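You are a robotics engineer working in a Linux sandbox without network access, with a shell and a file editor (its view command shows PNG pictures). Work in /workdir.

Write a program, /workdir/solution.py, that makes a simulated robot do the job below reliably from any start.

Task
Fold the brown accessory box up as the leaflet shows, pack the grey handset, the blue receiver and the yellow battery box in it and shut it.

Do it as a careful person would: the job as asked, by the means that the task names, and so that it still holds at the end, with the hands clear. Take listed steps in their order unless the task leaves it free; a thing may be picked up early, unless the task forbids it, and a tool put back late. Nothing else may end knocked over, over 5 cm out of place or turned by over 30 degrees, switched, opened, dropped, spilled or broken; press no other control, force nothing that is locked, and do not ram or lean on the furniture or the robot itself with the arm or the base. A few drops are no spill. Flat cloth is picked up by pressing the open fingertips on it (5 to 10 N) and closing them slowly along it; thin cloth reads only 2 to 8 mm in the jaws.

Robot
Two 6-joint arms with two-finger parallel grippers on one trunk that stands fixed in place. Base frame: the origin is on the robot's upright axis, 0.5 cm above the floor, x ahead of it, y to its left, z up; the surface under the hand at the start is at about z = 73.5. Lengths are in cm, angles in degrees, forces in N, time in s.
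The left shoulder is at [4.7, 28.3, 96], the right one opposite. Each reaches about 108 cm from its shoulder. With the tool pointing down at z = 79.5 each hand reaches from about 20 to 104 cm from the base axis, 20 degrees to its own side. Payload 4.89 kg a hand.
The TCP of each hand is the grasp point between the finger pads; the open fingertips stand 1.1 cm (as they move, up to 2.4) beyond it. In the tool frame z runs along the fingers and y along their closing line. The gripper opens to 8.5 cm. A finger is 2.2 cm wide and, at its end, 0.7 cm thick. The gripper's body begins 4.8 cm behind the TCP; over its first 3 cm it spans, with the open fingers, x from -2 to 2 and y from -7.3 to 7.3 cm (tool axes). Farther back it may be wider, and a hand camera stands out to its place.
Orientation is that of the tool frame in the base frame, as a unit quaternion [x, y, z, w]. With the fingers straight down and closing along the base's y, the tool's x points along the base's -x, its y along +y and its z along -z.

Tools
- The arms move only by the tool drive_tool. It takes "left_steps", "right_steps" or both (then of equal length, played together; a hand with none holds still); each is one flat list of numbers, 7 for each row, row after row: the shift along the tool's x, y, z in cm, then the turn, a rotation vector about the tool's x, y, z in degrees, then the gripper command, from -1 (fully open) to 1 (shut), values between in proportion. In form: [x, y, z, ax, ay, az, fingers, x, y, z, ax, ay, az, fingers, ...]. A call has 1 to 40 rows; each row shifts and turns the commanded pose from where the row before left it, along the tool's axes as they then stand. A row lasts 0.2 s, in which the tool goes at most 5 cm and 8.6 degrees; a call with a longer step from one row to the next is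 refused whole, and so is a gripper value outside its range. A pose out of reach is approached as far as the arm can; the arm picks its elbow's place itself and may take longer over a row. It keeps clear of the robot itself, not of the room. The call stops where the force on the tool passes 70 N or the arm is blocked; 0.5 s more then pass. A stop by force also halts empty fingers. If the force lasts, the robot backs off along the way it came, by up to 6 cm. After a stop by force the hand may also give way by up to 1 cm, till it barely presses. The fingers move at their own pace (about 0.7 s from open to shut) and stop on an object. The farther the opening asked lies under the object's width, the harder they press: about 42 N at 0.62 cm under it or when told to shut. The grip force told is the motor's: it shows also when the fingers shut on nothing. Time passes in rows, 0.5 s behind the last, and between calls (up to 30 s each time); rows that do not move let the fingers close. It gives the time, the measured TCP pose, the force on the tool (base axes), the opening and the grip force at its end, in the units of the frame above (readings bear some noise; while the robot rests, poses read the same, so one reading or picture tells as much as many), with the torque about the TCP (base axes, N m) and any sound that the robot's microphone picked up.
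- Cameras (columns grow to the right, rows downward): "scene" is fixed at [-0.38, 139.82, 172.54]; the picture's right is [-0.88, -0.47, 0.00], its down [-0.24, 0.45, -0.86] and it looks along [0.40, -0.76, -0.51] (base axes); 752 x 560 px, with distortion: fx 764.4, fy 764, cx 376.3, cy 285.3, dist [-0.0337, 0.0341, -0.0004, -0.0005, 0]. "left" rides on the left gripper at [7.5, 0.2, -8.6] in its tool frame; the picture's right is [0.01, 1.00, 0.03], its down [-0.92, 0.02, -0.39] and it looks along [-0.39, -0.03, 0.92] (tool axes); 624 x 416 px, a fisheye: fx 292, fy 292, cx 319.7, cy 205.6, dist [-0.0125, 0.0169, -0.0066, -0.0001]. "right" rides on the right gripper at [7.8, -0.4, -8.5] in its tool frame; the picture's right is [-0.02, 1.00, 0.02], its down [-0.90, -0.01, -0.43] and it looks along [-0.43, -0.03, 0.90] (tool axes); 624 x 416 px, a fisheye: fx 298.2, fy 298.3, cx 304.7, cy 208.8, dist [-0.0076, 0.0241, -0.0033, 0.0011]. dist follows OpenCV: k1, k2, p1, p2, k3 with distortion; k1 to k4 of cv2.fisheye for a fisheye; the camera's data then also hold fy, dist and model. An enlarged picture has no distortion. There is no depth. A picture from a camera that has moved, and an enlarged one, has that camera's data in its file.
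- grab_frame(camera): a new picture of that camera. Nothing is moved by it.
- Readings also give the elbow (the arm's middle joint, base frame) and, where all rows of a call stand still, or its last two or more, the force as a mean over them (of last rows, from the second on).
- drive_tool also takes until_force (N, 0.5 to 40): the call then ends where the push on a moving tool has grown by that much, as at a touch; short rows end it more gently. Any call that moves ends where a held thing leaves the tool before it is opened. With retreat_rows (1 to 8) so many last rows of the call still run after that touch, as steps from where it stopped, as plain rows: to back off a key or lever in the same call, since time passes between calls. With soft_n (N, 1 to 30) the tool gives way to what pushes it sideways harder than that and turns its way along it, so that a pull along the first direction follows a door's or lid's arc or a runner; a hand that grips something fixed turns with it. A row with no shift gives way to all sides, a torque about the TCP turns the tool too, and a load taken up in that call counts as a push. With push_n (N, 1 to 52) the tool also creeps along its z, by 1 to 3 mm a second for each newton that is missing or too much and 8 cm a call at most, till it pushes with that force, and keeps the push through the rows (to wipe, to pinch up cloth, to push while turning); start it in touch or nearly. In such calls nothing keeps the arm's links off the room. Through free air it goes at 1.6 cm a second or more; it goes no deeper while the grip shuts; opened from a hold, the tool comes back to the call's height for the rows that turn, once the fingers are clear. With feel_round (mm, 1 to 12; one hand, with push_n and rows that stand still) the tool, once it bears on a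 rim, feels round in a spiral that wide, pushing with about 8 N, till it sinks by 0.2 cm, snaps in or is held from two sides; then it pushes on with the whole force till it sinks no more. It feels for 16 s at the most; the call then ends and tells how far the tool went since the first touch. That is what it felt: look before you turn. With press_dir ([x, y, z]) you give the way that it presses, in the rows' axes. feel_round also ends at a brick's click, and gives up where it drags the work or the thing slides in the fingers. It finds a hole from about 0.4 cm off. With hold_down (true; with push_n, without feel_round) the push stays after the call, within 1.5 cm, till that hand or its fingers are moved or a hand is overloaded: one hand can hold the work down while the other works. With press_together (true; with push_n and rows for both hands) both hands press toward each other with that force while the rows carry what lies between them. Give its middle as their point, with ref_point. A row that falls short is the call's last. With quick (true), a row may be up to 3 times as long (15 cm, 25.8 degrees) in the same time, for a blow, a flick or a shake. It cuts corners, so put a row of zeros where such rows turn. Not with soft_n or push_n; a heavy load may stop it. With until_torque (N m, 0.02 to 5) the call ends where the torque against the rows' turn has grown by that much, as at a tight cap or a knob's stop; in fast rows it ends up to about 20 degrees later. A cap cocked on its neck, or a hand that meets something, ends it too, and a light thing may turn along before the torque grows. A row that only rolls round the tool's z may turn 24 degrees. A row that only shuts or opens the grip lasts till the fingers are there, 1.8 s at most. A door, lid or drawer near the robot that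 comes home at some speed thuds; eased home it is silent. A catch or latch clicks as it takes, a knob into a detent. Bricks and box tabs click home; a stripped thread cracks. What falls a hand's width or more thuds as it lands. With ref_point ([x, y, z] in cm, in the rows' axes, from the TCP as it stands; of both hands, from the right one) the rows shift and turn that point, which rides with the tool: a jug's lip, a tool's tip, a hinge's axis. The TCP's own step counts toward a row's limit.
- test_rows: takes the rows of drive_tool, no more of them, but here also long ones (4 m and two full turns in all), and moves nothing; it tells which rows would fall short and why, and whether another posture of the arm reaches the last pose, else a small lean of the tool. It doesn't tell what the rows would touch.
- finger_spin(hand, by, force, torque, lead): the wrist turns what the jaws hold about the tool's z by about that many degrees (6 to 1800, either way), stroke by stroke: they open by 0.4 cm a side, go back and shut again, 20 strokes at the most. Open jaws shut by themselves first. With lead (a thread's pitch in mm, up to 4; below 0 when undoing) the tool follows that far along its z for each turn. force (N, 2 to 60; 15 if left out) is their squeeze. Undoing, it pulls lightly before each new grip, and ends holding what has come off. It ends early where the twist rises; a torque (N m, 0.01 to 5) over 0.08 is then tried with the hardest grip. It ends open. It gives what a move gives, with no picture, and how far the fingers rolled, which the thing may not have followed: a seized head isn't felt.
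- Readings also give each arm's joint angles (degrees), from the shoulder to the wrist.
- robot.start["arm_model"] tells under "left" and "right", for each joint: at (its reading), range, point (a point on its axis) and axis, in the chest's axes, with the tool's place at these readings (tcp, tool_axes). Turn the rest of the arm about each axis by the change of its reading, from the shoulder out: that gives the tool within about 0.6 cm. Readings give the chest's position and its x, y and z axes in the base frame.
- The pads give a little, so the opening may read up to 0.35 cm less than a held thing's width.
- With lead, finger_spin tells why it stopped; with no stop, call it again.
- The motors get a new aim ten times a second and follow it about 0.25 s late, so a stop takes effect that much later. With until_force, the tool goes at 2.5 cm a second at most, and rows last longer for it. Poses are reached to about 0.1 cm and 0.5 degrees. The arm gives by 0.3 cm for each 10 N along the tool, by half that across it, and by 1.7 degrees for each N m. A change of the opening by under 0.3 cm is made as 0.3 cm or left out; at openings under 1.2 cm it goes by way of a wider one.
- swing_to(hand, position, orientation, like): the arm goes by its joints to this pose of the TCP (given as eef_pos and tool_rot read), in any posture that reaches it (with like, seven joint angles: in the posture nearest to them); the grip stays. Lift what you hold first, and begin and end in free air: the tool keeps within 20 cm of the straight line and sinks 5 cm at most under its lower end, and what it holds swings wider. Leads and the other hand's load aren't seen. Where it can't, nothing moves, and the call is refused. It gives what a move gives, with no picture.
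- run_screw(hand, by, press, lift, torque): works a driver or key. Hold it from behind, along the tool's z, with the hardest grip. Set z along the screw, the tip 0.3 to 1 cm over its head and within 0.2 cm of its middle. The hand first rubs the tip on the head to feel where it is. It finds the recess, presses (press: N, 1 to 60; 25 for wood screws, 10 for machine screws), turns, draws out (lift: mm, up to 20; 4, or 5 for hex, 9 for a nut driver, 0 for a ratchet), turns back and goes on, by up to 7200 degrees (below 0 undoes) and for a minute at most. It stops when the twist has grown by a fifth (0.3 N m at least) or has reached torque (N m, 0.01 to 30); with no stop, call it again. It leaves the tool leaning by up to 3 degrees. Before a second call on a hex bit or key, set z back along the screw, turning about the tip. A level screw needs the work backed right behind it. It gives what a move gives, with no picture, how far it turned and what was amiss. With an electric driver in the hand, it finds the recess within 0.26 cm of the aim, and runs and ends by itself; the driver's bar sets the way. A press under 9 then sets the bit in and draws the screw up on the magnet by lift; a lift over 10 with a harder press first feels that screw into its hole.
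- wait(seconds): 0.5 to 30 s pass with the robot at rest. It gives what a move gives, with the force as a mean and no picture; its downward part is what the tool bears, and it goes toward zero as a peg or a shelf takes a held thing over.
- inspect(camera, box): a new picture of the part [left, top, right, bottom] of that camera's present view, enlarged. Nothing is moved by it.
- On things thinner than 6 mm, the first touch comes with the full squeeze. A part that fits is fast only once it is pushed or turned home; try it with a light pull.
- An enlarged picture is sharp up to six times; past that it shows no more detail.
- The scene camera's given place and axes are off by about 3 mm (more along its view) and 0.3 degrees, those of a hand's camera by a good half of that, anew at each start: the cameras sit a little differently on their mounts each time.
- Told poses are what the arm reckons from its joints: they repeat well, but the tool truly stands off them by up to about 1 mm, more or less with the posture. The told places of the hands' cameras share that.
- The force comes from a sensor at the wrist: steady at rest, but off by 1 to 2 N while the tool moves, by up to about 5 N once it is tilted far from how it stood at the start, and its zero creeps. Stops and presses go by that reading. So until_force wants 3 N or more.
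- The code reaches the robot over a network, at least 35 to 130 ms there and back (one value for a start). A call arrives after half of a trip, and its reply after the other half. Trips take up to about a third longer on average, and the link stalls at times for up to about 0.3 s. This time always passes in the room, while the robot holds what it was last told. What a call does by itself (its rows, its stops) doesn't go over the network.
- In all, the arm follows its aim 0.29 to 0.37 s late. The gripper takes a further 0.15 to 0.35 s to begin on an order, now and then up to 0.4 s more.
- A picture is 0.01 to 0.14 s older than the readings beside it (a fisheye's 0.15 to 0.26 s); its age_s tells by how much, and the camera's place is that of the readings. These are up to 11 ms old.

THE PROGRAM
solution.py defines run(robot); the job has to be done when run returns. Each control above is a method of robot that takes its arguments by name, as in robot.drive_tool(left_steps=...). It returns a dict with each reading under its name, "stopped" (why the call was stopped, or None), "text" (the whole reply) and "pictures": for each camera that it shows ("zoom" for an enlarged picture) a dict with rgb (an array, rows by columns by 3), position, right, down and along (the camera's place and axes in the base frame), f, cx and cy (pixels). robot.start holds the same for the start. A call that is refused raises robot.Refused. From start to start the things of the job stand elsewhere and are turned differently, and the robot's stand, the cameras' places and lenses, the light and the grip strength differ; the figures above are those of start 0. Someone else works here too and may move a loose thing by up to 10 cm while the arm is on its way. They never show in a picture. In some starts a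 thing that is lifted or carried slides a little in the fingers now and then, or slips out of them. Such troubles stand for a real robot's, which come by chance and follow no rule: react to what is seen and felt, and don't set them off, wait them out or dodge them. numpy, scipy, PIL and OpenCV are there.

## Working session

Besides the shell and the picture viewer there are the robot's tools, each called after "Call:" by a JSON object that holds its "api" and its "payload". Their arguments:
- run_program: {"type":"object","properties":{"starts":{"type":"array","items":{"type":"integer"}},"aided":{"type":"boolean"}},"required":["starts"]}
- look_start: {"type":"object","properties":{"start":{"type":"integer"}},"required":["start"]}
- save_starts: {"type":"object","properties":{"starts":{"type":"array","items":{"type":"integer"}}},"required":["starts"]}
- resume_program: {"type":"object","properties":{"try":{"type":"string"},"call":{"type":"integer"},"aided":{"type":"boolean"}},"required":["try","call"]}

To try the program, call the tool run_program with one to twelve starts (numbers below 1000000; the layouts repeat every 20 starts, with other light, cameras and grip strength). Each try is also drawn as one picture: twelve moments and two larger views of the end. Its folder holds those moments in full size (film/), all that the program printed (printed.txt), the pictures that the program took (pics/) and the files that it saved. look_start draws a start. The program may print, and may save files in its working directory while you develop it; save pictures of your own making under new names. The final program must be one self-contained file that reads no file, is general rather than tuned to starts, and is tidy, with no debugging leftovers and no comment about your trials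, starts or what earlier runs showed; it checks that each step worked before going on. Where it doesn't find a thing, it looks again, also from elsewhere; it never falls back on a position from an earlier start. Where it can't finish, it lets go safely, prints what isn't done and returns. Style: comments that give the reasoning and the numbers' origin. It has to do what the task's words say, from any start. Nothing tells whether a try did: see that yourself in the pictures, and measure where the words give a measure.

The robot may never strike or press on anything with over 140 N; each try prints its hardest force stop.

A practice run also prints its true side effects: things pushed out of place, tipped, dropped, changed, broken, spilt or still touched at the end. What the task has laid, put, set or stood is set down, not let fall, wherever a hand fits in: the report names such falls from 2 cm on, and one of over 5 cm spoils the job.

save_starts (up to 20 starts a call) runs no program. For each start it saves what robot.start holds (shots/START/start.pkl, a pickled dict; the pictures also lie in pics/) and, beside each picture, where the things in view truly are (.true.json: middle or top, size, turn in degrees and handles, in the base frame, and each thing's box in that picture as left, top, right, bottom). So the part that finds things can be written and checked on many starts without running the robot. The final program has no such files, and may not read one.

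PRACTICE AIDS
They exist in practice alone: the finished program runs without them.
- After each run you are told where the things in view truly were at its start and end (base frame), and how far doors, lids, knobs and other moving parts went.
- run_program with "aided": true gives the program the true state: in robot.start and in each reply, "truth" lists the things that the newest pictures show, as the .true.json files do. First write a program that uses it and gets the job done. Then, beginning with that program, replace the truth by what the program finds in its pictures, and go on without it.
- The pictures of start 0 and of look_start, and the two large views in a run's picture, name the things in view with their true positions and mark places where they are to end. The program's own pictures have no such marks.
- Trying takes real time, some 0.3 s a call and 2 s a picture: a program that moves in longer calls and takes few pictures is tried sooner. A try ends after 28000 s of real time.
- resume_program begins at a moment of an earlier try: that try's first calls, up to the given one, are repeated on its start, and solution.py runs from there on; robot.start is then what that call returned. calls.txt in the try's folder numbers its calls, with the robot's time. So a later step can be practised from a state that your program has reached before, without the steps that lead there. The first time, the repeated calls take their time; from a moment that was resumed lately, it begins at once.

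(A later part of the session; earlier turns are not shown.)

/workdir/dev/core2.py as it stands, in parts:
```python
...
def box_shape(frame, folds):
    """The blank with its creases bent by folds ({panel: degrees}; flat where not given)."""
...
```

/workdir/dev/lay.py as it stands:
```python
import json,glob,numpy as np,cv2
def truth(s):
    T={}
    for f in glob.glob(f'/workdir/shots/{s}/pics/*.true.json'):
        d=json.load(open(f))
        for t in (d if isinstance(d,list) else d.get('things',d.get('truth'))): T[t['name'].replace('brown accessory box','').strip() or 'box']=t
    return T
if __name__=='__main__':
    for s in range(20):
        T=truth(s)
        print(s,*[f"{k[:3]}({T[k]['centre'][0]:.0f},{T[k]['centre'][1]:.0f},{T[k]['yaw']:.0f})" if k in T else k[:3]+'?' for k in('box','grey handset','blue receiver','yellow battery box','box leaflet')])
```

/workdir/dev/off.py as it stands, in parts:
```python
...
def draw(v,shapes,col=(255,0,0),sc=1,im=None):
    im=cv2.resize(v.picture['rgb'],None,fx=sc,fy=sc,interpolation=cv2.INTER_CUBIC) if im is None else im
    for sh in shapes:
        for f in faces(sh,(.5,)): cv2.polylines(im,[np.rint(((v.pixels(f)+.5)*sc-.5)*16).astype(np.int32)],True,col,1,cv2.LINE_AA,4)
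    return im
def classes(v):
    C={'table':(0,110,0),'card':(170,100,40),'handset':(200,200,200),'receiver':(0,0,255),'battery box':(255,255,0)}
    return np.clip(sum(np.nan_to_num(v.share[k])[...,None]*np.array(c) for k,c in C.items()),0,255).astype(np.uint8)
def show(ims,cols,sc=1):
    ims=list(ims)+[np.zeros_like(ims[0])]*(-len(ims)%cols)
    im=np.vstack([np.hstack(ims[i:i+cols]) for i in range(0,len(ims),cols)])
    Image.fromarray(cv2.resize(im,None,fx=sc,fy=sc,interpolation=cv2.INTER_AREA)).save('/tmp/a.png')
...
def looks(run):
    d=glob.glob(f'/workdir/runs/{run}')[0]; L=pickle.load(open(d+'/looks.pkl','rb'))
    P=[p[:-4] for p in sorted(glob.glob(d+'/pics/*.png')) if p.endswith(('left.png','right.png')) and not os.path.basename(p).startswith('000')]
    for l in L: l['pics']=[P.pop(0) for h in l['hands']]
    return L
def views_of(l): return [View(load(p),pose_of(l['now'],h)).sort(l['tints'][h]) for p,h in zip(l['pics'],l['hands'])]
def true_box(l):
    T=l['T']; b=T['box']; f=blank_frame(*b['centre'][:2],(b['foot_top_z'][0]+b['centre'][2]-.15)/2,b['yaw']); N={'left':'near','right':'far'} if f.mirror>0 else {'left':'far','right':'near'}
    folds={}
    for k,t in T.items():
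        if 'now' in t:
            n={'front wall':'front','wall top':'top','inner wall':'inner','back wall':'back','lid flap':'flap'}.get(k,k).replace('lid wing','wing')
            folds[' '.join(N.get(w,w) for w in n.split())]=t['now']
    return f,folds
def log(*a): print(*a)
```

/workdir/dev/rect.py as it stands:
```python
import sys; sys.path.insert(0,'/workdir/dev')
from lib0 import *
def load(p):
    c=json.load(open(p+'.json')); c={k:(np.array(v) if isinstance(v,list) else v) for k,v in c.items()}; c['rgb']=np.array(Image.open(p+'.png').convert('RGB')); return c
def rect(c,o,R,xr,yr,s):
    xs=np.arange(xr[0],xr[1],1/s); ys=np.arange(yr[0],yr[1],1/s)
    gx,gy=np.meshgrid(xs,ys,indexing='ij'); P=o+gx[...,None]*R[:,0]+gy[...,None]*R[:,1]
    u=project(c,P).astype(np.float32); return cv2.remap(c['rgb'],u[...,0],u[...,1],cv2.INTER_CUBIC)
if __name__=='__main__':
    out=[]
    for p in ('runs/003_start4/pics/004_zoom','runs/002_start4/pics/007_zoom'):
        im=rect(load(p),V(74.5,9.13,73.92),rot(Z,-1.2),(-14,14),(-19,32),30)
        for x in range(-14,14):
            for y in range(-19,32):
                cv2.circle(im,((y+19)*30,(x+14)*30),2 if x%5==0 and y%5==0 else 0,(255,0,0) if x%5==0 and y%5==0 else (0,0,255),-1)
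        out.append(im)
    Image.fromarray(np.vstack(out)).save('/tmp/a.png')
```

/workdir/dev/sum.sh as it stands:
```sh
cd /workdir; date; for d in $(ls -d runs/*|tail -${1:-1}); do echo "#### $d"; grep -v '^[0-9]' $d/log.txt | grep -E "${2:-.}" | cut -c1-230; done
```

```bash
cd /workdir && sh dev/sum.sh 4 | cut -c1-200 | head -330
```

```text
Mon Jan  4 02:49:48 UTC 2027
#### runs/032_start16
-- making room
  blank [71.57 -0.72 74.38  4.87] 0.9 0.81
  item handset [ 63.73 -38.62  74.37  21.45] 0.8 0.72
  item receiver [ 94.37 -16.73  74.37  13.15] 0.75 0.73
  item battery box [ 73.36  48.42  74.38 162.43] 0.9 0.92
  box match 0.99 0 0.99 []
== 12 14s located at [71.5 -0.8] 5.0 err [ 0.07 -0.19  0.26] -0.4 
  confirm [0.03 0.08 0.  ] 0.02 0.99
  goal [66.5  -4.   74.16] -2 []
  confirm [-0.31  0.34  0.  ] -0.35 0.7
  box match 0.9 0 0.9 []
== 31 40s located at [67.5 -3.5] 0.0 err [ 0.18 -0.11  0.04] 0.4 
  goal [67.68 -3.61 74.16] 0.4120825597269203 []
-- the sides
  confirm [-0.22 -0.17  0.  ] 0.06 0.89
   down [-0.02 -0.02 -0.13] slip [-0.07 -0.   -0.  ] F [-10.1   1.   12.1]
   down [-0.03 -0.01 -0.13] slip [-0.18 -0.    0.  ] F [8.8 0.5 9.1]
  box match 0.74 1 0.81 [90, 85]
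== 58 90s located at [67.3 -3.3] 0.0 err [ 0.05 -0.11  0.04] -0.4 LS91 RS86 LF-37 RF-16 LB-37 RB-16
-- the ears
  confirm [ 0.01 -0.12  0.  ] 0.1 0.77
  confirm [-0.07 -0.01  0.  ] -0.08 0.66
  box match 0.83 1 0.83 [85, 85, 85, 85]
== 90 156s located at [67.2 -3.3] 0.0 err [ 0.12 -0.13  0.04] -0.2 LS86 RS80 LF87 RF84 LB86 RB87
-- the front wall
  confirm [-0.22  0.03  0.  ] -0.59 0.73
   down [-0.03 -0.01 -0.13] slip [0.   0.52 0.  ] F [ 1.9 -6.  13. ]
  box match 0.95 0 0.96 [90, 90, 90]
== 123 206s located at [67.4 -3.4] 0.0 err [-0.12 -0.15  0.04] -0.6 LS89 RS89 LF90 RF90 LB85 RB87 FW89 WT79 IW99
-- the lid's wings
  confirm [0.11 0.04 0.  ] 0.1 0.91
   down [-0.03  0.01 -0.13] slip [-0.22  0.    0.  ] F [10.2  1.  10.8]
   down [-0.03  0.01 -0.13] slip [-0.08  0.   -0.  ] F [-12.3   0.6  10.5]
  box match 0.95 0 0.98 [90, 95]
== 150 257s located at [67.2 -3.7] 0.0 err [-0.03 -0.1   0.04] -1.1 LS89 RS89 LF90 RF90 LB85 RB87 FW89 WT79 IW99 LW94 RW92
-- the lid's flap
  confirm [0.08 0.36 0.  ] 0.48 0.9
   down [-0.03  0.01 -0.13] slip [ 0.    0.01 -0.  ] F [ 0.7  9.1 11. ]
  box match 0.96 0 0.96 [45]
== 166 285s located at [67.2 -3.9] 0.0 err [-0.07 -0.2   0.04] -0.9 LS89 RS89 LF90 RF90 LB85 RB87 FW89 WT79 IW99 LW94 RW92 FL49
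-- packing the handset
  item handset [ 63.85 -38.61  74.17  21.41] 0.92 1.0
  confirm [-0.16  0.87  0.  ] 0.58 0.92
  set down [-0.04  0.07 -0.16] [-0.4  0.   0.6]
  AGAIN the handset did not get to its place
  box match 0.98 0 0.98 []
== 189 326s located at [67.2 -3.9] 0.0 err [-0.06 -0.21  0.04] -0.8 LS89 RS89 LF90 RF90 LB85 RB87 FW89 WT79 IW99 LW94 RW92 FL49
  item handset [ 63.76 -38.73  74.15  21.62] 0.78 0.79
  item handset [ 63.88 -38.65  74.16  21.47] 0.92 1.0
  confirm [-0.18  0.87  0.  ] 0.5 0.93
  set down [ 0.05 -0.01  0.05] [-0.5  0.3  1.6]
  AGAIN the handset did not get to its place
  box match 0.97 0 0.97 []
== 220 375s located at [67.2 -3.9] 0.0 err [-0.06 -0.19  0.04] -0.8 LS89 RS89 LF90 RF90 LB85 RB87 FW89 WT79 IW99 LW94 RW92 FL49
  item handset [ 63.82 -38.73  74.15  22.29] 0.82 0.75
  item handset [ 63.95 -38.62  74.16  21.83] 0.92 1.0
  confirm [-0.18  0.89  0.  ] 0.5 0.91
  set down [ 0.1  -0.02  0.03] [0.2 0.2 0.5]
  AGAIN the handset did not get to its place
  box match 0.96 0 0.96 []
== 251 425s located at [67.2 -3.9] 0.0 err [-0.07 -0.19  0.04] -0.9 LS89 RS89 LF90 RF90 LB85 RB87 FW89 WT79 IW99 LW94 RW92 FL49
  item handset [ 63.93 -38.59  74.15  22.96] 0.79 0.8
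  item handset [ 64.05 -38.55  74.16  22.97] 0.9 1.0
  confirm [-0.2   0.77  0.  ] 0.42 0.91
  set down [-0.01  0.04  0.05] [-0.3  0.1 -0.1]
  AGAIN the handset did not get to its place
  box match 0.97 0 0.97 []
== 282 473s located at [67.2 -3.9] 0.0 err [-0.05 -0.21  0.04] -0.8 LS89 RS89 LF90 RF90 LB85 RB87 FW89 WT79 IW99 LW94 RW92 FL49
  item handset [ 63.98 -38.59  74.16  23.18] 0.79 0.78
  item handset [ 64.1  -38.52  74.16  22.5 ] 0.9 1.0
  confirm [-0.18  0.77  0.  ] 0.49 0.92
  set down [0.03 0.   0.12] [-0.1 -0.1  0.1]
  AGAIN the handset did not get to its place
  box match 0.97 0 0.97 []
== 313 520s located at [67.2 -3.9] 0.0 err [-0.07 -0.2   0.04] -0.9 LS89 RS89 LF90 RF90 LB85 RB87 FW89 WT79 IW99 LW94 RW92 FL49
  item handset [ 64.05 -38.55  74.15  22.79] 0.8 0.79
TROUBLE 321 the handset could not be moved 
#### runs/032_start23
-- making room
  blank [64.46  6.38 74.54 32.4 ] 0.88 0.98
  item handset [ 82.09  -5.65  74.53 116.16] 0.82 0.68
  item receiver [ 69.82 -26.55  74.53 115.01] 0.74 0.8
  item battery box [ 71.1   48.75  74.54 100.25] 0.9 0.98
  box match 0.93 0 0.93 []
== 12 13s located at [64.4  6.5] 32.0 err [0.   0.03 0.37] 0.4 
  confirm [-0.04 -0.03  0.  ] -0.19 0.88
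  goal [65.1   2.   74.24] 0 ['handset']
  item handset [ 82.35  -5.61  74.24 115.98] 0.89 0.89
  set down [ 0.15 -0.01  0.13] [ 0.5 -0.6  0. ]
  item handset [ 81.54 -35.01  74.24  89.79] 0.94 0.97
  confirm [0.01 0.09 0.  ] 0.14 0.91
  box match 0.96 1 0.97 []
== 47 66s located at [65.   4.4] 20.0 err [0.05 0.05 0.02] -0.0 
  goal [65.1   2.   74.24] 0 []
  confirm [0.02 0.09 0.  ] 0.2 0.92
  box match 0.97 1 0.98 []
== 58 82s located at [65.4  3.3] 11.0 err [-0.02  0.    0.02] 0.2 
  goal [65.1   2.   74.24] 0 []
  confirm [0.06 0.1  0.  ] 0.23 0.9
  box match 0.97 0 0.98 []
== 69 98s located at [65.4  2.3] 6.0 err [0.02 0.07 0.02] -0.2 
  goal [65.1   2.   74.24] 0 []
  confirm [0.06 0.08 0.  ] 0.18 0.89
  box match 0.98 0 0.98 []
== 80 112s located at [65.3  2.1] 4.0 err [0.05 0.05 0.02] -0.1 
  goal [65.1   2.   74.24] 0 []
  confirm [0.05 0.08 0.  ] 0.14 0.91
  box match 0.98 0 0.98 []
== 92 128s located at [65.3  2.1] 3.0 err [0.02 0.   0.02] 0.2 
  goal [65.32  2.1  74.24] 3.192015266146864 []
-- the sides
  confirm [0.01 0.04 0.  ] -0.04 1.0
   down [-0.02 -0.02 -0.13] slip [0.13 0.01 0.  ] F [-9.8  0.6 11.3]
   down [-0.02 -0.02 -0.13] slip [ 0.04  0.   -0.  ] F [ 9.4  0.  10.4]
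  box match 0.97 0 0.97 [90, 90]
== 119 178s located at [65.2  2.4] 3.0 err [0.01 0.01 0.02] 0.2 LS89 RS90 LF-31 RF-36 LB-31 RB-36
-- the ears
  confirm [ 0.1  -0.02  0.  ] -0.07 0.99
  confirm [-0.    0.02  0.  ] -0.43 0.7
  box match 0.89 1 0.89 [85, 85, 85, 85]
== 152 242s located at [65.2  2.4] 3.0 err [0.03 0.03 0.02] 0.1 LS85 RS85 LF87 RF84 LB86 RB86
-- the front wall
  confirm [-0.05 -0.05  0.  ] 0.0 0.82
   down [-0.03 -0.01 -0.13] slip [-0.    0.03  0.  ] F [ 1.8 -6.4 12.7]
  box match 0.99 0 0.98 [90, 90, 90]
== 185 292s located at [65.3  2.4] 3.0 err [ 0.02 -0.    0.02] -0.2 LS88 RS88 LF90 RF90 LB86 RB86 FW89 WT79 IW100
-- the lid's wings
  confirm [0.06 0.03 0.  ] 0.01 0.99
   down [-0.03  0.01 -0.13] slip [-0.18 -0.01  0.  ] F [10.   0.9 10.9]
   down [-0.03  0.01 -0.13] slip [-0.06 -0.   -0.  ] F [ 0.5  0.5 -0.4]
  box match 0.85 1 0.97 [90, 15]
== 212 342s located at [65.2  2.1] 3.0 err [0.08 0.03 0.02] -0.2 LS88 RS88 LF90 RF90 LB86 RB86 FW89 WT79 IW100 LW3 RW91
  confirm [-0.11  0.01  0.  ] -0.14 0.91
   down [-0.03  0.01 -0.13] slip [0.21 0.01 0.  ] F [-9.9 -0.5 10.3]
  box match 0.98 0 0.98 [90, 90]
== 230 371s located at [65.   1.8] 1.0 err [0.03 0.07 0.02] 0.4 LS88 RS88 LF90 RF90 LB86 RB86 FW89 WT79 IW100 LW93 RW91
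-- the lid's flap
  confirm [-0.13  0.13  0.  ] -0.32 0.88
   down [-0.01  0.   -0.04] slip [ 0.   -0.16  0.  ] F [ 1.2  9.6 13.2]
  box match 0.95 0 0.95 [45]
== 247 396s located at [65.   1.5] 2.0 err [0.01 0.06 0.02] -0.5 LS88 RS88 LF90 RF90 LB86 RB86 FW89 WT79 IW100 LW93 RW91 FL47
-- packing the handset
  item handset [ 81.55 -35.01  74.24  89.9 ] 0.95 0.97
  confirm [0.04 0.1  0.  ] 0.14 0.99
  set down [-0.14  0.    0.03] [ 1.3 -0.1  0. ]
  item handset [63.75  5.23 74.24 91.68] 0.87 1.0
-- packing the receiver
  item receiver [ 69.96 -26.43  74.23 115.66] 0.85 0.96
  confirm [ 0.03 -0.01  0.  ] 0.18 1.0
  set down [0.09 0.05 0.12] [ 0.4  0.2 -0.1]
  item receiver [63.59 -1.03 74.24 91.77] 0.91 0.89
-- packing the battery box
  item battery box [71.12 48.85 74.25 99.78] 0.97 1.0
  confirm [ 0.06 -0.1   0.  ] -0.04 0.95
  set down [-0.12  0.02  0.23] [ 0.6 -0.5  0.4]
  item battery box [70.47 -0.48 74.25  0.17] 1.0 1.0
-- shutting the box
  box match 0.98 0 0.98 []
== 305 489s located at [65.   1.5] 2.0 err [-0.    0.06  0.07] -0.5 LS88 RS88 LF90 RF90 LB86 RB86 FW89 WT79 IW100 LW93 RW91 FL47
  confirm [0.05 0.07 0.  ] 0.21 0.95
  box match 0.85 1 0.84 [41, 15]
== 327 534s located at [65.   1.5] 3.0 err [0.03 0.03 0.07] -0.4 LS88 RS88 LF90 RF90 LB86 RB86 FW89 WT79 IW100 BW43 LID16 LW90 RW91 FL47
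  confirm [-0.03 -0.05  0.  ] 0.11 1.0
  box match 0.93 0 0.73 [90, 52]
== 354 573s located at [65.   1.6] 3.0 err [ 0.11 -0.01  0.07] -0.5 LS89 RS89 LF90 RF90 LB89 RB89 FW89 WT79 IW100 BW89 LID90 LW90 RW91 FL90
  confirm [-0.08 -0.1   0.  ] 0.23 0.97
  box match 0.93 0 0.62 [89, 59]
== 381 611s located at [65.1  1.5] 3.0 err [0.01 0.03 0.07] -0.6 LS89 RS89 LF90 RF90 LB89 RB89 FW89 WT79 IW100 BW88 LID90 LW90 RW91 FL89
  confirm [-0.06 -0.11  0.  ] 0.18 0.98
  box match 0.92 0 0.61 [89, 57]
== 408 649s located at [65.1  1.4] 2.0 err [0.03 0.02 0.07] 0.2 LS89 RS89 LF90 RF90 LB89 RB89 FW89 WT79 IW100 BW88 LID91 LW90 RW91 FL88
  confirm [-0.05 -0.1   0.  ] 0.23 0.98
  box match 0.94 0 0.68 [88, 63]
== 435 687s located at [65.1  1.1] 2.0 err [-0.01  0.08  0.07] 0.4 LS89 RS89 LF90 RF90 LB89 RB89 FW89 WT79 IW100 BW87 LID92 LW90 RW91 FL87
  confirm [-0.05 -0.08  0.  ] 0.1 0.95
  box match 0.91 0 0.67 [88, 59]
== 462 726s located at [65.1  0.8] 2.0 err [-0.03  0.09  0.07] 0.4 LS89 RS89 LF90 RF90 LB89 RB89 FW89 WT79 IW100 BW87 LID91 LW90 RW91 FL87
TROUBLE 462 the lid would not stay shut 
#### runs/032_start6
-- making room
  blank [71.61  3.93 74.41 42.23] 0.86 0.83
  item handset [ 96.95 -19.36  74.37  47.51] 0.86 0.95
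  item receiver [ 82.71 -24.5   74.37  28.57] 0.78 0.79
  item battery box [ 88.69  51.17  74.4  136.25] 0.74 0.8
  box match 0.86 1 0.86 []
== 12 13s located at [71.5  4.2] 42.0 err [ 0.25 -0.42 -0.12] 0.3 
  confirm [-0.24  0.28  0.  ] 0.12 0.96
  goal [70.7  -4.   74.62] -2 ['receiver']
  item receiver [ 82.34 -24.18  74.61  28.79] 0.87 0.96
  set down [0.08 0.07 0.08] [ 0.  -0.2  1.3]
  item receiver [ 82.18 -33.63  74.62  90.25] 0.88 0.96
  confirm [-0.27  0.11  0.  ] -0.12 0.94
  box match 0.95 1 0.95 []
== 45 65s located at [71.7 -1.6] 13.0 err [ 0.05 -0.26  0.1 ] 0.1 
  goal [70.7  -4.   74.62] -2 []
  confirm [-0.11  0.09  0.  ] -0.66 0.84
  box match 0.91 0 0.95 []
== 56 81s located at [71.3 -3.2] 5.0 err [ 0.06 -0.27  0.1 ] -0.1 
  goal [70.7  -4.   74.62] -2 []
  confirm [-0.15  0.05  0.  ] -0.74 0.89
  box match 0.93 0 0.92 []
== 67 97s located at [71.  -3.6] 2.0 err [ 0.1 -0.2  0.1] 0.4 
  goal [70.7  -4.   74.62] -2 []
  confirm [-0.16  0.08  0.  ] -0.93 0.84
  box match 0.9 0 0.9 []
== 78 111s located at [70.9 -3.6] 1.0 err [ 0.14 -0.29  0.1 ] 0.1 
  goal [70.7  -4.   74.62] -2 []
  confirm [-0.15  0.09  0.  ] -0.88 0.86
  box match 0.94 0 0.94 []
== 89 126s located at [70.9 -3.7] 0.0 err [ 0.08 -0.24  0.1 ] 0.2 
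  goal [70.7  -4.   74.62] -2 []
  confirm [-0.14  0.09  0.  ] -0.81 0.88
  box match 0.91 0 0.91 []
== 100 141s located at [70.8 -3.7] -1.0 err [ 0.15 -0.26  0.1 ] 0.8 
  goal [70.95 -3.96 74.62] -0.21869151335314474 []
-- the sides
  confirm [-0.01 -0.03  0.  ] -0.5 0.99
   down [-0.02 -0.02 -0.13] slip [ 0.02 -0.    0.  ] F [-10.   -0.1  10.6]
   down [-0.03 -0.01 -0.13] slip [ 0. -0. -0.] F [ 8.7 -1.3  9.4]
  box match 0.88 1 0.88 [90, 90]
== 126 189s located at [70.7 -3.5] -1.0 err [ 0.05 -0.22  0.1 ] 0.9 LS91 RS87 LF-36 RF-25 LB-36 RB-25
-- the ears
  confirm [ 0.06 -0.13  0.  ] 0.01 0.84
  confirm [0.11 0.1  0.  ] -0.02 0.74
  box match 0.79 1 0.79 [85, 85, 85, 85]
== 158 256s located at [70.6 -3.6] -1.0 err [-0.   -0.23  0.1 ] 0.7 LS85 RS82 LF84 RF85 LB87 RB86
-- the front wall
  confirm [-0.21  0.    0.  ] -0.67 0.95
   down [-0.03 -0.01 -0.13] slip [0.   0.45 0.  ] F [ 0.2 -6.5 13.1]
stopped in row 1 (right hand): the held thing left the tool; the commanded pose is now the measured one
  box match 0.88 1 0.9 [90, 100, 90]
== 191 305s located at [70.6 -3.9] 0.0 err [-0.   -0.21  0.1 ] 0.1 LS89 RS89 LF90 RF90 LB87 RB86 FW89 WT82 IW97
-- the lid's wings
  confirm [-0.12  0.04  0.  ] -0.62 0.87
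   down [-0.03  0.01 -0.13] slip [-0.06 -0.    0.  ] F [9.2 1.6 9.3]
   down [-0.03  0.01 -0.13] slip [-0.09 -0.   -0.  ] F [ 0.4  0.2 -0.8]
  box match 0.82 1 0.91 [90, 35]
== 217 354s located at [70.4 -4.1] 0.0 err [ 0.07 -0.25  0.1 ] 0.1 LS89 RS89 LF90 RF90 LB87 RB86 FW89 WT82 IW97 LW7 RW91
  confirm [-0.17  0.09  0.  ] -0.43 0.7
   down [-0.03  0.01 -0.13] slip [0.37 0.   0.  ] F [-7.8 -0.4  2.6]
  box match 0.89 1 0.92 [90, 95]
== 235 386s located at [70.2 -4.3] -1.0 err [ 0.05 -0.25  0.1 ] 0.2 LS89 RS89 LF90 RF90 LB87 RB86 FW89 WT82 IW97 LW92 RW91
-- the lid's flap
  confirm [0.04 0.17 0.  ] -0.63 0.96
   down [-0.03  0.01 -0.13] slip [ 0.    0.06 -0.  ] F [ 3.6  9.2 10.7]
  box match 0.91 0 0.91 [45]
== 251 411s located at [70.1 -4.6] -1.0 err [ 0.04 -0.37  0.1 ] 0.2 LS89 RS89 LF90 RF90 LB87 RB86 FW89 WT82 IW97 LW92 RW91 FL52
-- packing the handset
  item handset [ 96.6  -19.04  74.62  47.06] 0.88 0.97
  confirm [-0.24  0.35  0.  ] -0.59 0.99
  set down [ 0.06 -0.02  0.15] [-0.5  0.4  0.9]
  item handset [69.61 -1.43 74.62 88.87] 0.9 0.82
-- packing the receiver
  item receiver [ 82.2  -33.59  74.62  90.51] 0.89 0.93
  confirm [-0.28  0.21  0.  ] -0.45 1.0
  set down [-0.03  0.03  0.15] [-0.4  0.2  2.3]
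  item receiver [68.42 -7.68 74.62 89.01] 0.82 0.84
-- packing the battery box
  item battery box [ 88.59  51.24  74.62 135.38] 0.92 1.0
  confirm [-0.09  0.38  0.  ] -0.46 0.98
  set down [ 0.03  0.02 -0.02] [ 0.  -0.3  1.2]
  item battery box [ 75.72  -7.5   74.63 177.4 ] 0.9 1.0
-- shutting the box
  box match 0.92 0 0.92 []
== 309 506s located at [70.1 -4.6] -1.0 err [ 0.03 -0.37  0.1 ] 0.1 LS89 RS89 LF90 RF90 LB87 RB86 FW89 WT82 IW97 LW92 RW91 FL52
  confirm [0.03 0.2  0.  ] 0.03 0.85
  box match 0.75 1 0.74 [46, 17]
== 331 551s located at [70.  -4.6] -1.0 err [ 0.23 -0.42  0.1 ] 0.4 LS89 RS88 LF90 RF90 LB87 RB86 FW89 WT82 IW97 BW45 LID17 LW90 RW91 FL52
  confirm [-0.28 -0.29  0.  ] -0.3 0.73
  box match 0.89 1 0.88 [88, 117]
== 358 589s located at [70.  -4.9] -1.0 err [ 0.14 -0.41  0.1 ] 0.5 LS89 RS89 LF90 RF90 LB90 RB90 FW89 WT82 IW97 BW89 LID89 LW90 RW91 FL90
== 362 604s END at [70.  -4.9] -1.0 err [ 0.14 -0.41  0.1 ] 0.5 LS89 RS89 LF90 RF90 LB90 RB90 FW89 WT82 IW97 BW89 LID89 LW90 RW91 FL90
#### runs/032_start9
-- making room
  blank [ 70.48 -13.05  73.43 123.17] 0.96 0.89
  item handset [ 76.08 -41.46  73.44  16.86] 0.72 0.51
  item receiver [ 59.08 -40.25  73.41  90.17] 0.78 0.78
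  item battery box [ 66.8    7.93  73.42 173.31] 0.87 0.77
  box match 0.98 0 0.98 []
== 12 15s located at [ 70.5 -13. ] 123.0 err [ 0.27 -0.09  0.  ] 0.2 
  confirm [-0.08 -0.07  0.  ] -0.11 0.91
  goal [63.    4.   73.56] 180 ['receiver', 'battery box']
  item receiver [ 59.11 -40.32  73.55  90.34] 0.9 0.98
  AGAIN the fingers did not get hold of the receiver
  box match 0.98 0 0.98 []
== 32 46s located at [ 70.5 -13. ] 123.0 err [ 0.26 -0.09  0.14] 0.2 
  item receiver [ 50.07 -41.4   73.55  91.17] 0.74 0.72
  item receiver [ 50.18 -41.59  73.55  91.11] 0.92 0.98
  set down [0.08 0.09 0.11] [ 0.3 -0.4  1.1]
  item receiver [ 48.9  -46.59  73.56  90.13] 0.92 1.0
  item battery box [ 67.1    8.01  73.56 174.22] 0.94 1.0
  set down [ 0.07 -0.06 -0.03] [-0.1  0.1  0. ]
  item battery box [73.03 30.6  73.56  1.79] 0.92 1.0
  confirm [-0.    0.13  0.  ] 0.04 0.91
  box match 0.99 1 0.99 []
== 84 123s located at [68.1  1.8] 163.0 err [ 0.24 -0.14  0.14] -0.5 
  goal [63.    4.   73.56] 180 []
  confirm [-0.18  0.07  0.  ] 0.28 0.86
  box match 0.99 1 0.99 []
== 95 139s located at [66.7  3.3] 169.0 err [ 0.15 -0.09  0.14] -0.4 
  goal [63.    4.   73.56] 180 []
  confirm [-0.21  0.07  0.  ] 0.47 0.83
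  box match 1.0 1 1.0 []
== 106 155s located at [66.3  3.6] 170.0 err [ 0.22 -0.11  0.14] 0.0 
  goal [63.    4.   73.56] 180 []
  confirm [-0.19  0.06  0.  ] 0.45 0.84
  box match 0.99 1 0.99 []
== 118 171s located at [66.1  3.7] 171.0 err [ 0.21 -0.14  0.14] -0.1 
  goal [63.    4.   73.56] 180 []
  confirm [-0.2   0.09  0.  ] 0.6 0.82
  box match 0.99 1 0.99 []
== 129 187s located at [66.1  3.7] 171.0 err [ 0.21 -0.11  0.14] -0.1 
  goal [63.    4.   73.56] 180 []
  confirm [-0.27  0.03  0.  ] 0.53 0.77
  box match 0.99 1 0.99 []
== 140 202s located at [65.9  3.8] 172.0 err [ 0.21 -0.13  0.14] -0.4 
  goal [63.    4.   73.56] 180 []
  confirm [-0.24  0.06  0.  ] 0.5 0.82
  box match 0.99 1 0.99 []
== 151 217s located at [65.9  3.8] 172.0 err [ 0.19 -0.13  0.14] -0.4 
TROUBLE 151 the blank could not be slid to where there is room to fold it 
```

```bash
cd /workdir && grep -n -E "^(7[0-9]|8[0-9]|9[0-9]|10[0-6]) " runs/032_start9/log.txt | cut -c1-220; echo; grep -E "slide" runs/031_start*/log.txt | cut -c1-220 | head -20
```

```text
72:70 move_item 103s lF[0.0 0.1 -0.1] w8.53 
73:71 wait 104s lF[0.0 0.2 -0.3] w8.53 rF[0.4 0.5 0.5] w8.53 
75:73 hover 108s lF[0.5 0.1 0.0] w0.0 rF[0.2 0.0 0.7] w0.0 
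76:74 wait 109s lF[0.4 0.1 0.3] w0.0 rF[0.3 -0.1 0.9] w0.0 
78:77 travel 110s lF[-0.4 0.4 0.7] w0.0 rF[0.0 0.1 0.6] w0.0 
79:78 press 111s lF[1.1 -0.4 5.6] w0.0 rF[-0.3 -0.2 10.6] w0.0 
80:79 press 112s lF[0.1 1.5 9.4] w0.0 rF[0.6 -0.2 7.9] w0.0 
81:80 slide 117s lF[3.1 -2.1 7.5] w0.0 rF[-2.9 -3.7 9.7] w0.0 RB1 box[68.1, 1.7, 73.6] y163 t0
82:81 hover 122s lF[0.0 0.4 0.3] w8.48 rF[0.1 0.3 0.9] w8.53 box[68.1, 1.8, 73.6] y163 t0
83:82 wait 123s lF[0.3 0.2 0.3] w8.48 rF[0.3 0.4 1.0] w8.53 
87:85 hover 127s lF[0.2 0.2 0.4] w0.0 rF[0.3 0.0 0.7] w0.0 
88:86 wait 128s lF[0.2 0.3 0.3] w0.0 rF[0.1 0.0 0.6] w0.0 
90:89 travel 130s lF[0.2 -0.1 0.4] w0.0 rF[0.0 -0.1 1.2] w0.0 
91:90 press 131s lF[0.9 -1.5 8.0] w0.0 rF[0.1 -0.6 8.2] w0.0 
92:91 slide 134s lF[4.1 -1.0 7.6] w0.0 rF[-2.4 -4.8 9.8] w0.0 box[66.7, 3.3, 73.6] y169 t0
93:92 hover 138s lF[0.0 -0.2 0.8] w8.48 rF[0.2 -0.4 0.7] w8.53 
94:93 wait 139s lF[0.2 -0.2 0.6] w8.48 rF[0.5 -0.3 0.6] w8.53 
98:96 hover 144s lF[0.1 0.2 0.7] w0.0 rF[-0.1 -0.3 0.9] w0.0 
99:97 wait 145s lF[0.0 0.5 0.7] w0.0 rF[0.1 -0.1 1.0] w0.0 
101:100 travel 146s lF[0.3 0.4 0.6] w0.0 rF[0.2 0.1 1.1] w0.0 
102:101 press 148s lF[0.1 1.4 8.1] w0.0 rF[1.0 -0.8 6.9] w0.0 
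103:102 slide 150s lF[3.9 0.1 7.8] w0.0 rF[-4.4 -3.4 10.4] w0.0 box[66.3, 3.6, 73.6] y170 t0
104:103 hover 154s lF[0.3 0.3 0.1] w8.53 rF[0.2 -0.4 0.5] w8.53 
105:104 wait 155s lF[0.2 0.0 -0.1] w8.53 rF[0.1 -0.9 0.3] w8.53 

runs/031_start10/log.txt:41 slide 60s lF[0.6 1.5 2.6] w4.57 rF[-1.6 1.0 3.5] w4.46 box[59.1, 5.3, 74.3] y0 t0 stopped in row 4 (right hand): the held thing left the tool; the commanded pose is now the measured one
runs/031_start10/log.txt:42 slide 63s lF[-0.1 4.5 9.7] w4.43 rF[-1.7 4.6 8.3] w4.64 box[62.0, -0.6, 74.3] y6 t0
runs/031_start10/log.txt:54 slide 80s lF[-0.3 4.8 10.2] w4.72 rF[-0.4 3.6 6.9] w4.61 box[62.8, -2.7, 74.3] y8 t0
```

```bash
cd /workdir && grep -E "^(18[6-9]|19[0-9]|2[0-2][0-9]) " runs/032_start23/log.txt | cut -c1-200
```

```text
186 hover 295s lF[0.6 0.6 -0.1] w8.53 rF[-0.3 -0.3 -0.4] w0.0 
187 wait 296s lF[0.9 0.7 0.4] w8.53 rF[-0.6 0.1 -0.3] w0.0 
190 travel 298s lF[1.0 1.0 0.1] w8.53 rF[-0.5 0.2 0.0] w0.0 
191 press 300s rF[-0.5 4.3 33.7] w0.0 
192 press 301s lF[0.2 0.9 3.1] w8.53 
193 peel 302s lF[8.1 0.9 4.1] w8.57 
194 peel 303s lF[15.6 2.9 4.4] w8.57 
195 peel 305s lF[11.2 2.2 10.8] w8.57 RW68 box[65.4, 2.3, 74.4] y4 t0
196 crease 307s lF[0.7 1.1 -0.2] w8.53 RW32
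197 crease 310s lF[2.8 1.2 5.8] w8.57 RW154
198 wait 315s lF[2.3 0.9 5.2] w8.57 rF[-5.6 3.0 35.4] w0.0 RW157
199 crease 318s lF[0.6 1.3 -0.5] w8.53 RW91
200 hover 319s lF[0.8 1.4 -0.7] w8.53 
201 travel 320s lF[0.3 1.1 0.0] w8.53 
202 press 322s lF[0.7 1.9 3.3] w8.57 
203 peel 323s lF[-12.3 2.7 3.3] w8.57 box[65.4, 2.3, 74.4] y3 t0
204 peel 326s lF[0.8 1.6 -0.4] w8.53 LW3 box[65.4, 2.2, 74.4] y3 t0
205 crease 327s lF[0.8 1.8 -0.3] w8.53 
206 crease 330s lF[0.3 1.5 -0.2] w8.53 
207 wait 335s lF[0.3 1.5 -0.4] w8.53 rF[-0.3 1.8 34.2] w0.0 
208 crease 337s lF[0.2 1.3 -0.4] w8.53 
209 hover 341s lF[0.4 1.4 0.0] w8.53 rF[-0.4 0.5 -0.5] w8.53 box[65.2, 2.1, 74.4] y3 t0
210 wait 342s lF[0.6 1.6 0.3] w8.53 rF[-0.6 0.6 -0.6] w8.53 
213 hover 345s lF[0.4 1.6 0.1] w8.53 rF[-0.8 0.2 -0.6] w0.0 BW0
214 wait 346s lF[0.2 1.8 0.0] w8.53 rF[-0.4 -0.3 -0.4] w0.0 
217 travel 347s lF[0.4 1.7 -0.4] w8.53 rF[-0.3 0.1 0.4] w0.0 
218 press 349s rF[-2.0 4.2 33.7] w0.0 box[65.3, 2.1, 74.3] y3 t0
219 press 350s lF[0.6 0.3 2.8] w8.53 
220 peel 352s lF[-10.1 -0.2 3.8] w8.57 box[65.3, 2.1, 74.4] y3 t0
221 peel 352s lF[-12.3 0.0 1.8] w8.57 box[65.2, 2.1, 74.4] y2 t0
222 peel 355s lF[-9.4 1.1 10.1] w8.57 LW70 box[65.2, 2.0, 74.4] y1 t0
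223 crease 358s lF[0.2 1.3 -0.4] w8.53 LW33 box[65.1, 2.0, 74.4] y1 t0
224 crease 360s lF[-1.5 -1.1 5.8] w8.57 LW157
225 wait 366s lF[-1.1 -0.8 4.9] w8.57 rF[2.5 2.5 33.1] w0.0 LW159
226 crease 367s lF[0.2 1.3 -0.6] w8.53 LW93
227 hover 370s lF[0.6 0.7 -0.3] w8.53 rF[-0.5 0.2 -0.2] w8.53 box[65.0, 1.8, 74.4] y1 t0
228 wait 371s lF[0.6 0.9 -0.2] w8.53 rF[-0.2 0.4 -0.6] w8.53 
```

```bash
cd /workdir && rm -f /tmp/a.png; cat > dev/t7.py <<'E'
from off import *
ims=[]
for run in ('032_start23','032_start6'):
    L=looks(run); idx=[i for i,l in enumerate(L) if l['who']=='look_at_box' and l['folds'].get('back')][:2]
    for i in idx:
        for v in views_of(L[i]): ims+=[v.picture['rgb'],draw(v,[box_shape(*true_box(L[i]))],im=classes(v))]
show(ims,4,.75)
E
python3 dev/t7.py; python3 - <<'E'
import json
last=None
for l in open('/workdir/runs/032_start9/truth.jsonl'):
    d=json.loads(l); r=d['r']
    if d['n']>30: break
    for t in r.get('truth') or []:
        if t['name']=='blue receiver': print(d['n'],d['name'],r.get('t'),t['centre'],r.get('right_eef_pos'))
E
```

```text
0 start 0.0 [59.2, -40.1, 74.7] [45.36, -42.64, 101.39]
1 drive_tool 2.7 [59.2, -40.1, 74.7] [55.94, -15.93, 111.51]
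2 wait 3.7 [59.2, -40.1, 74.7] [55.93, -15.93, 111.5]
3 grab_frame None [59.2, -40.1, 74.7] None
4 grab_frame None [59.2, -40.1, 74.7] None
5 drive_tool 7.2 [59.2, -40.1, 74.7] [72.0, -33.97, 111.51]
6 wait 8.3 [59.2, -40.1, 74.7] [72.0, -33.97, 111.51]
7 grab_frame None [59.2, -40.1, 74.7] None
8 grab_frame None [59.2, -40.1, 74.7] None
9 drive_tool 13.7 [59.2, -40.1, 74.7] [64.7, -30.82, 94.46]
10 wait 14.8 [59.2, -40.1, 74.7] [64.7, -30.82, 94.45]
11 grab_frame None [59.2, -40.1, 74.7] None
12 grab_frame None [59.2, -40.1, 74.7] None
13 drive_tool 17.6 [59.2, -40.1, 74.7] [64.69, -30.84, 94.47]
14 wait 18.7 [59.2, -40.1, 74.7] [64.69, -30.84, 94.47]
15 grab_frame None [59.2, -40.1, 74.7] None
16 grab_frame None [59.2, -40.1, 74.7] None
17 drive_tool 20.1 [59.2, -40.1, 74.7] [64.69, -30.83, 94.48]
18 drive_tool 21.4 [59.2, -40.1, 74.7] [64.68, -30.83, 94.48]
19 drive_tool 27.2 [59.2, -40.1, 74.7] [55.04, -36.0, 94.63]
20 drive_tool 28.9 [59.2, -40.1, 74.7] [59.12, -40.22, 82.67]
21 drive_tool 29.8 [59.2, -40.1, 74.7] [59.12, -40.23, 82.65]
22 wait 30.9 [59.2, -40.1, 74.7] [59.12, -40.23, 82.64]
23 grab_frame None [59.2, -40.1, 74.7] None
24 drive_tool 33.0 [50.3, -41.4, 74.7] [59.1, -40.29, 78.92]
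25 drive_tool 34.8 [50.3, -41.4, 74.7] [59.12, -40.31, 76.15]
26 drive_tool 36.5 [50.3, -41.4, 74.7] [59.13, -40.31, 76.14]
27 drive_tool 38.1 [50.3, -41.4, 74.7] [59.2, -40.32, 76.36]
28 drive_tool 40.9 [50.3, -41.4, 74.7] [59.14, -40.25, 95.7]
29 drive_tool 44.4 [50.3, -41.4, 74.7] [64.92, -30.88, 94.64]
30 wait 45.5 [50.3, -41.4, 74.7] [64.92, -30.85, 94.64]
```

View /tmp/a.png

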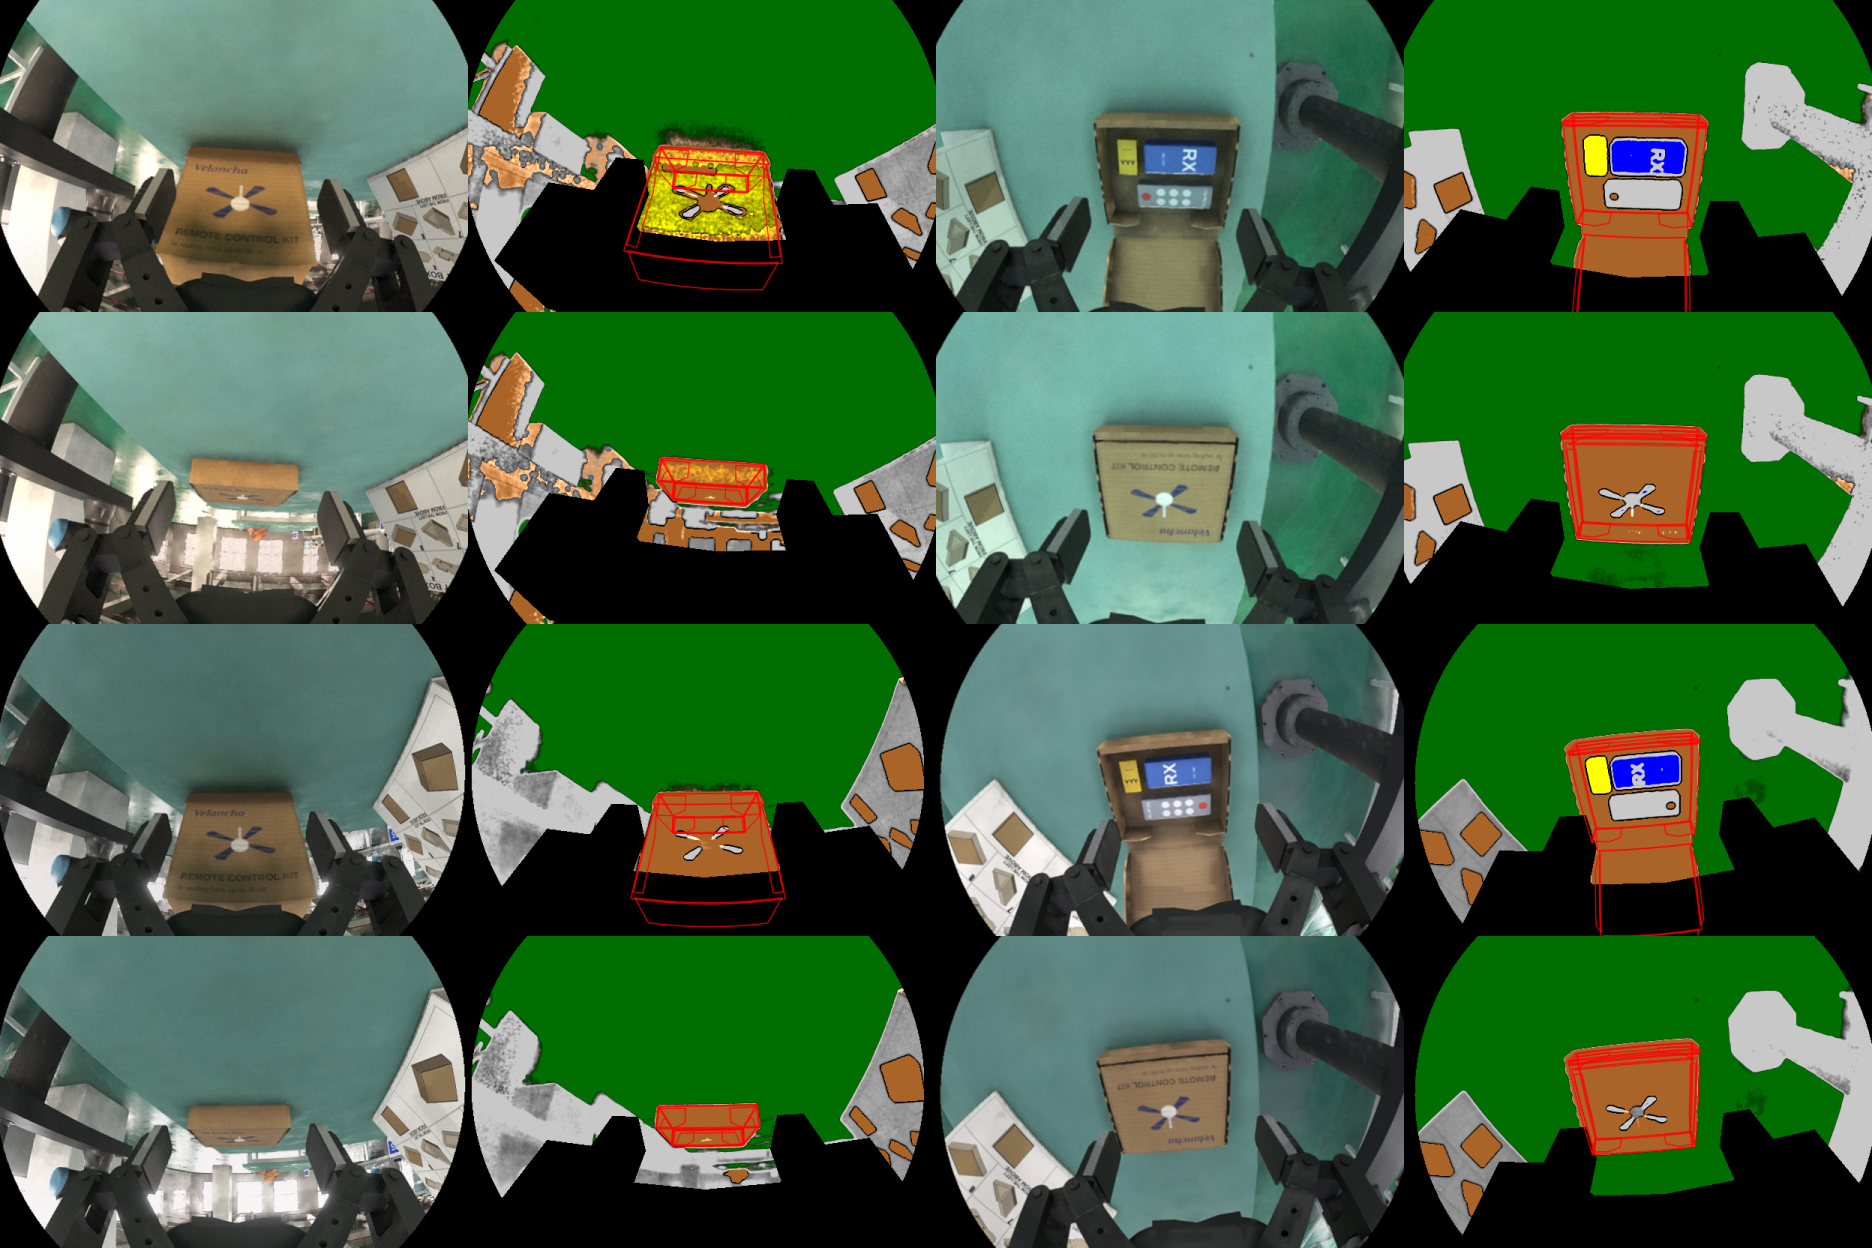

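```bash
cd /workdir && cat dev/t4.py; cat dev/lay.py; python3 - <<'E'
import json,glob
for run in sorted(glob.glob('/workdir/runs/03[12]*')):
    rows=[l.split() for l in open(run+'/log.txt') if ' roll_front ' in l]
    if not rows: continue
    a,b=int(rows[0][0]),int(rows[-1][0]); print(run)
    for l in open(run+'/truth.jsonl'):
        d=json.loads(l); r=d['r']
        if b-9<=d['n']<=b: print('  ',d['n'],r.get('right_gripper_width'),r.get('right_grasp_force'),r.get('right_force'),r.get('left_force'),r.get('heard'),[round(t['now']) for t in r['truth'] if t['name'].endswith(('front wall','wall top','inner wall'))])
E
```

```text
from off import *
ims=[]
for s in map(int,sys.argv[1:]):
    V=start_views(s)+start_views(s+20); T=truth(s); b=T['box']; z=b['foot_top_z'][0]
    for v in V[2:]: v.eye=v.eye+Z*(z-truth(s+20)['box']['foot_top_z'][0])
    box=blank_frame(*b['centre'][:2],z,b['yaw']); items={k:Frame(*T[n]['centre'][:2],z,T[n]['yaw']) for k,n in FULL.items()}
    t0=time.time(); tb=Table(V,z,box_shape(box,{})+[item_shape(k,f)[0] for k,f in items.items()]); t1=time.time()
    g=working_place(tb,items,box); t2=time.time(); w=in_the_way(items,box,g)
    im=np.zeros(GRID.shape,np.uint8); im[tb.margins>0]=(0,90,0); im[tb.clearances==0]=(130,130,130); im[footprint(box_shape(box,{}))]=(110,70,30)
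    im[footprint(box_shape(g,{}))]+=np.uint8((90,50,20))
    for k,f in items.items(): im[footprint(item_shape(k,f))]=(255,255,255)
    for k in w: items[k]=parking_place(tb,items,k,box,g); im[footprint(item_shape(k,items[k]))]=(255,0,255)
    print(s,g.origin[:2],g.yaw,g is box,w,f'{tb.margin(g.world(LANDINGS)).min():.1f} {tb.clearance(g.world(ROOM)).min():.1f}'); ims.append(im[::-1,::-1])
print(t1-t0,t2-t1)
show(ims,5,1)
import json,glob,numpy as np,cv2
def truth(s):
    T={}
    for f in glob.glob(f'/workdir/shots/{s}/pics/*.true.json'):
        d=json.load(open(f))
        for t in (d if isinstance(d,list) else d.get('things',d.get('truth'))): T[t['name'].replace('brown accessory box','').strip() or 'box']=t
    return T
if __name__=='__main__':
    for s in range(20):
        T=truth(s)
        print(s,*[f"{k[:3]}({T[k]['centre'][0]:.0f},{T[k]['centre'][1]:.0f},{T[k]['yaw']:.0f})" if k in T else k[:3]+'?' for k in('box','grey handset','blue receiver','yellow battery box','box leaflet')])
/workdir/runs/031_start10
   141 1.12 6.4 [-0.3, 0.9, 3.4] [0.8, 0.6, -0.3] None [53, 121, 91]
   142 1.12 6.5 [-0.2, -0.2, 3.5] [0.9, 1.6, 0.3] None [54, 121, 91]
   143 1.12 6.8 [0.5, -0.3, 3.0] [-0.4, 0.6, 4.3] None [54, 121, 90]
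   144 1.08 5.8 [1.0, -0.8, 2.4] [1.7, 1.3, 12.2] None [55, 121, 91]
   145 1.04 2.4 [1.4, -1.0, 0.5] [-0.1, 2.2, 19.1] None [66, 112, 90]
   146 1.01 1.7 [1.4, -1.7, 0.7] [1.4, 3.0, 24.8] click, click [82, 98, 90]
   147 1.01 1.8 [-0.8, -0.6, 0.9] [-0.3, 2.0, 0.2] None [89, 91, 89]
   148 0.97 1.1 [1.0, -0.5, -0.6] [-2.4, 5.2, 32.4] None [91, 89, 89]
   149 1.01 1.5 [-0.2, 0.3, 0.8] [0.3, 1.3, 0.1] None [91, 89, 89]
   150 2.95 0.1 [-0.5, -0.3, -0.1] [0.4, 1.4, -0.1] None [90, 89, 89]
/workdir/runs/032_start16
   110 2.05 24.5 [-1.5, 13.7, 10.0] [-1.0, -1.8, 28.6] None [31, 118, 90]
   111 1.71 9.5 [0.4, 9.7, 4.6] [-1.4, -1.5, 29.3] None [37, 121, 90]
   112 1.12 10.5 [0.6, 8.5, 6.8] [-1.4, -1.6, 29.2] None [50, 123, 91]
   113 1.05 5.2 [0.8, 0.0, 5.8] [0.4, -0.8, -0.7] None [56, 120, 91]
   114 1.05 4.9 [0.7, 0.5, 5.5] [0.3, -0.7, -1.0] None [56, 120, 91]
   115 0.99 4.2 [1.7, 0.4, 4.1] [-1.3, -0.8, 12.5] None [58, 120, 91]
   116 0.96 2.6 [1.1, -1.9, 2.0] [-0.6, 0.3, 19.2] click, click [81, 100, 90]
   117 0.96 2.1 [1.8, -1.9, 0.6] [0.3, -0.1, 25.9] None [81, 100, 90]
   118 0.96 2.4 [-0.9, -0.8, 1.5] [0.3, -0.7, -1.5] None [81, 99, 90]
   119 3.04 0.0 [-0.6, -0.1, -0.9] [0.3, -1.1, -1.4] None [79, 99, 89]
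/workdir/runs/032_start23
   172 1.11 14.7 [0.4, 6.3, 4.1] [-0.4, 0.1, 35.2] None [51, 123, 91]
   173 1.05 6.9 [0.2, 2.1, 3.9] [-0.3, -0.2, -0.6] None [55, 121, 91]
   174 1.05 6.5 [0.0, 1.1, 3.7] [-0.2, -0.4, 0.1] None [56, 121, 91]
   175 1.01 5.1 [1.4, 0.9, 2.6] [-1.8, 0.5, 14.4] None [58, 120, 91]
   176 1.05 3.3 [-0.6, -1.1, -0.7] [-0.2, 1.3, 1.4] None [69, 108, 90]
   177 0.97 3.1 [-2.0, -0.2, 0.2] [0.4, 0.5, 1.9] None [77, 104, 90]
   178 0.97 3.1 [1.3, -0.3, -2.1] [0.7, 3.5, 19.7] click, click [80, 100, 90]
   179 0.97 2.6 [1.6, -0.5, -2.5] [1.3, 2.2, 27.8] None [80, 100, 90]
   180 0.97 2.4 [0.1, 0.3, -1.4] [0.0, 0.2, -0.3] None [80, 100, 90]
   181 3.04 0.0 [-0.6, -0.4, -1.1] [0.0, 0.0, -0.2] None [79, 100, 89]
/workdir/runs/032_start6
   178 1.84 11.5 [1.4, 12.2, 1.4] [-0.4, -0.2, 30.4] None [28, 127, 90]
   179 1.24 17.1 [3.5, 11.7, 2.2] [-0.6, -1.0, 30.5] None [46, 125, 91]
   180 1.08 6.5 [-0.5, 0.3, 3.6] [0.8, 0.5, 0.0] None [54, 121, 91]
   181 1.13 6.0 [0.4, 0.4, 2.5] [0.0, 0.7, 0.1] None [54, 121, 91]
   182 1.08 5.8 [1.4, -0.5, 2.2] [-2.6, 1.9, 12.7] None [55, 121, 90]
   183 1.03 4.7 [1.5, -2.8, 2.3] [-2.0, 0.5, 20.7] None [57, 120, 90]
   184 0.97 2.2 [1.6, -1.3, 0.8] [0.1, 1.4, 3.1] click, click [83, 97, 90]
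   185 0.97 1.1 [1.7, -0.6, 1.1] [-0.1, 2.9, 24.0] None [84, 97, 90]
   186 0.97 1.8 [-0.1, -0.6, 1.6] [1.2, 0.9, -0.5] None [83, 97, 89]
   187 3.04 0.1 [0.5, -0.6, -0.3] [1.2, 0.7, -0.8] None [82, 97, 89]
```

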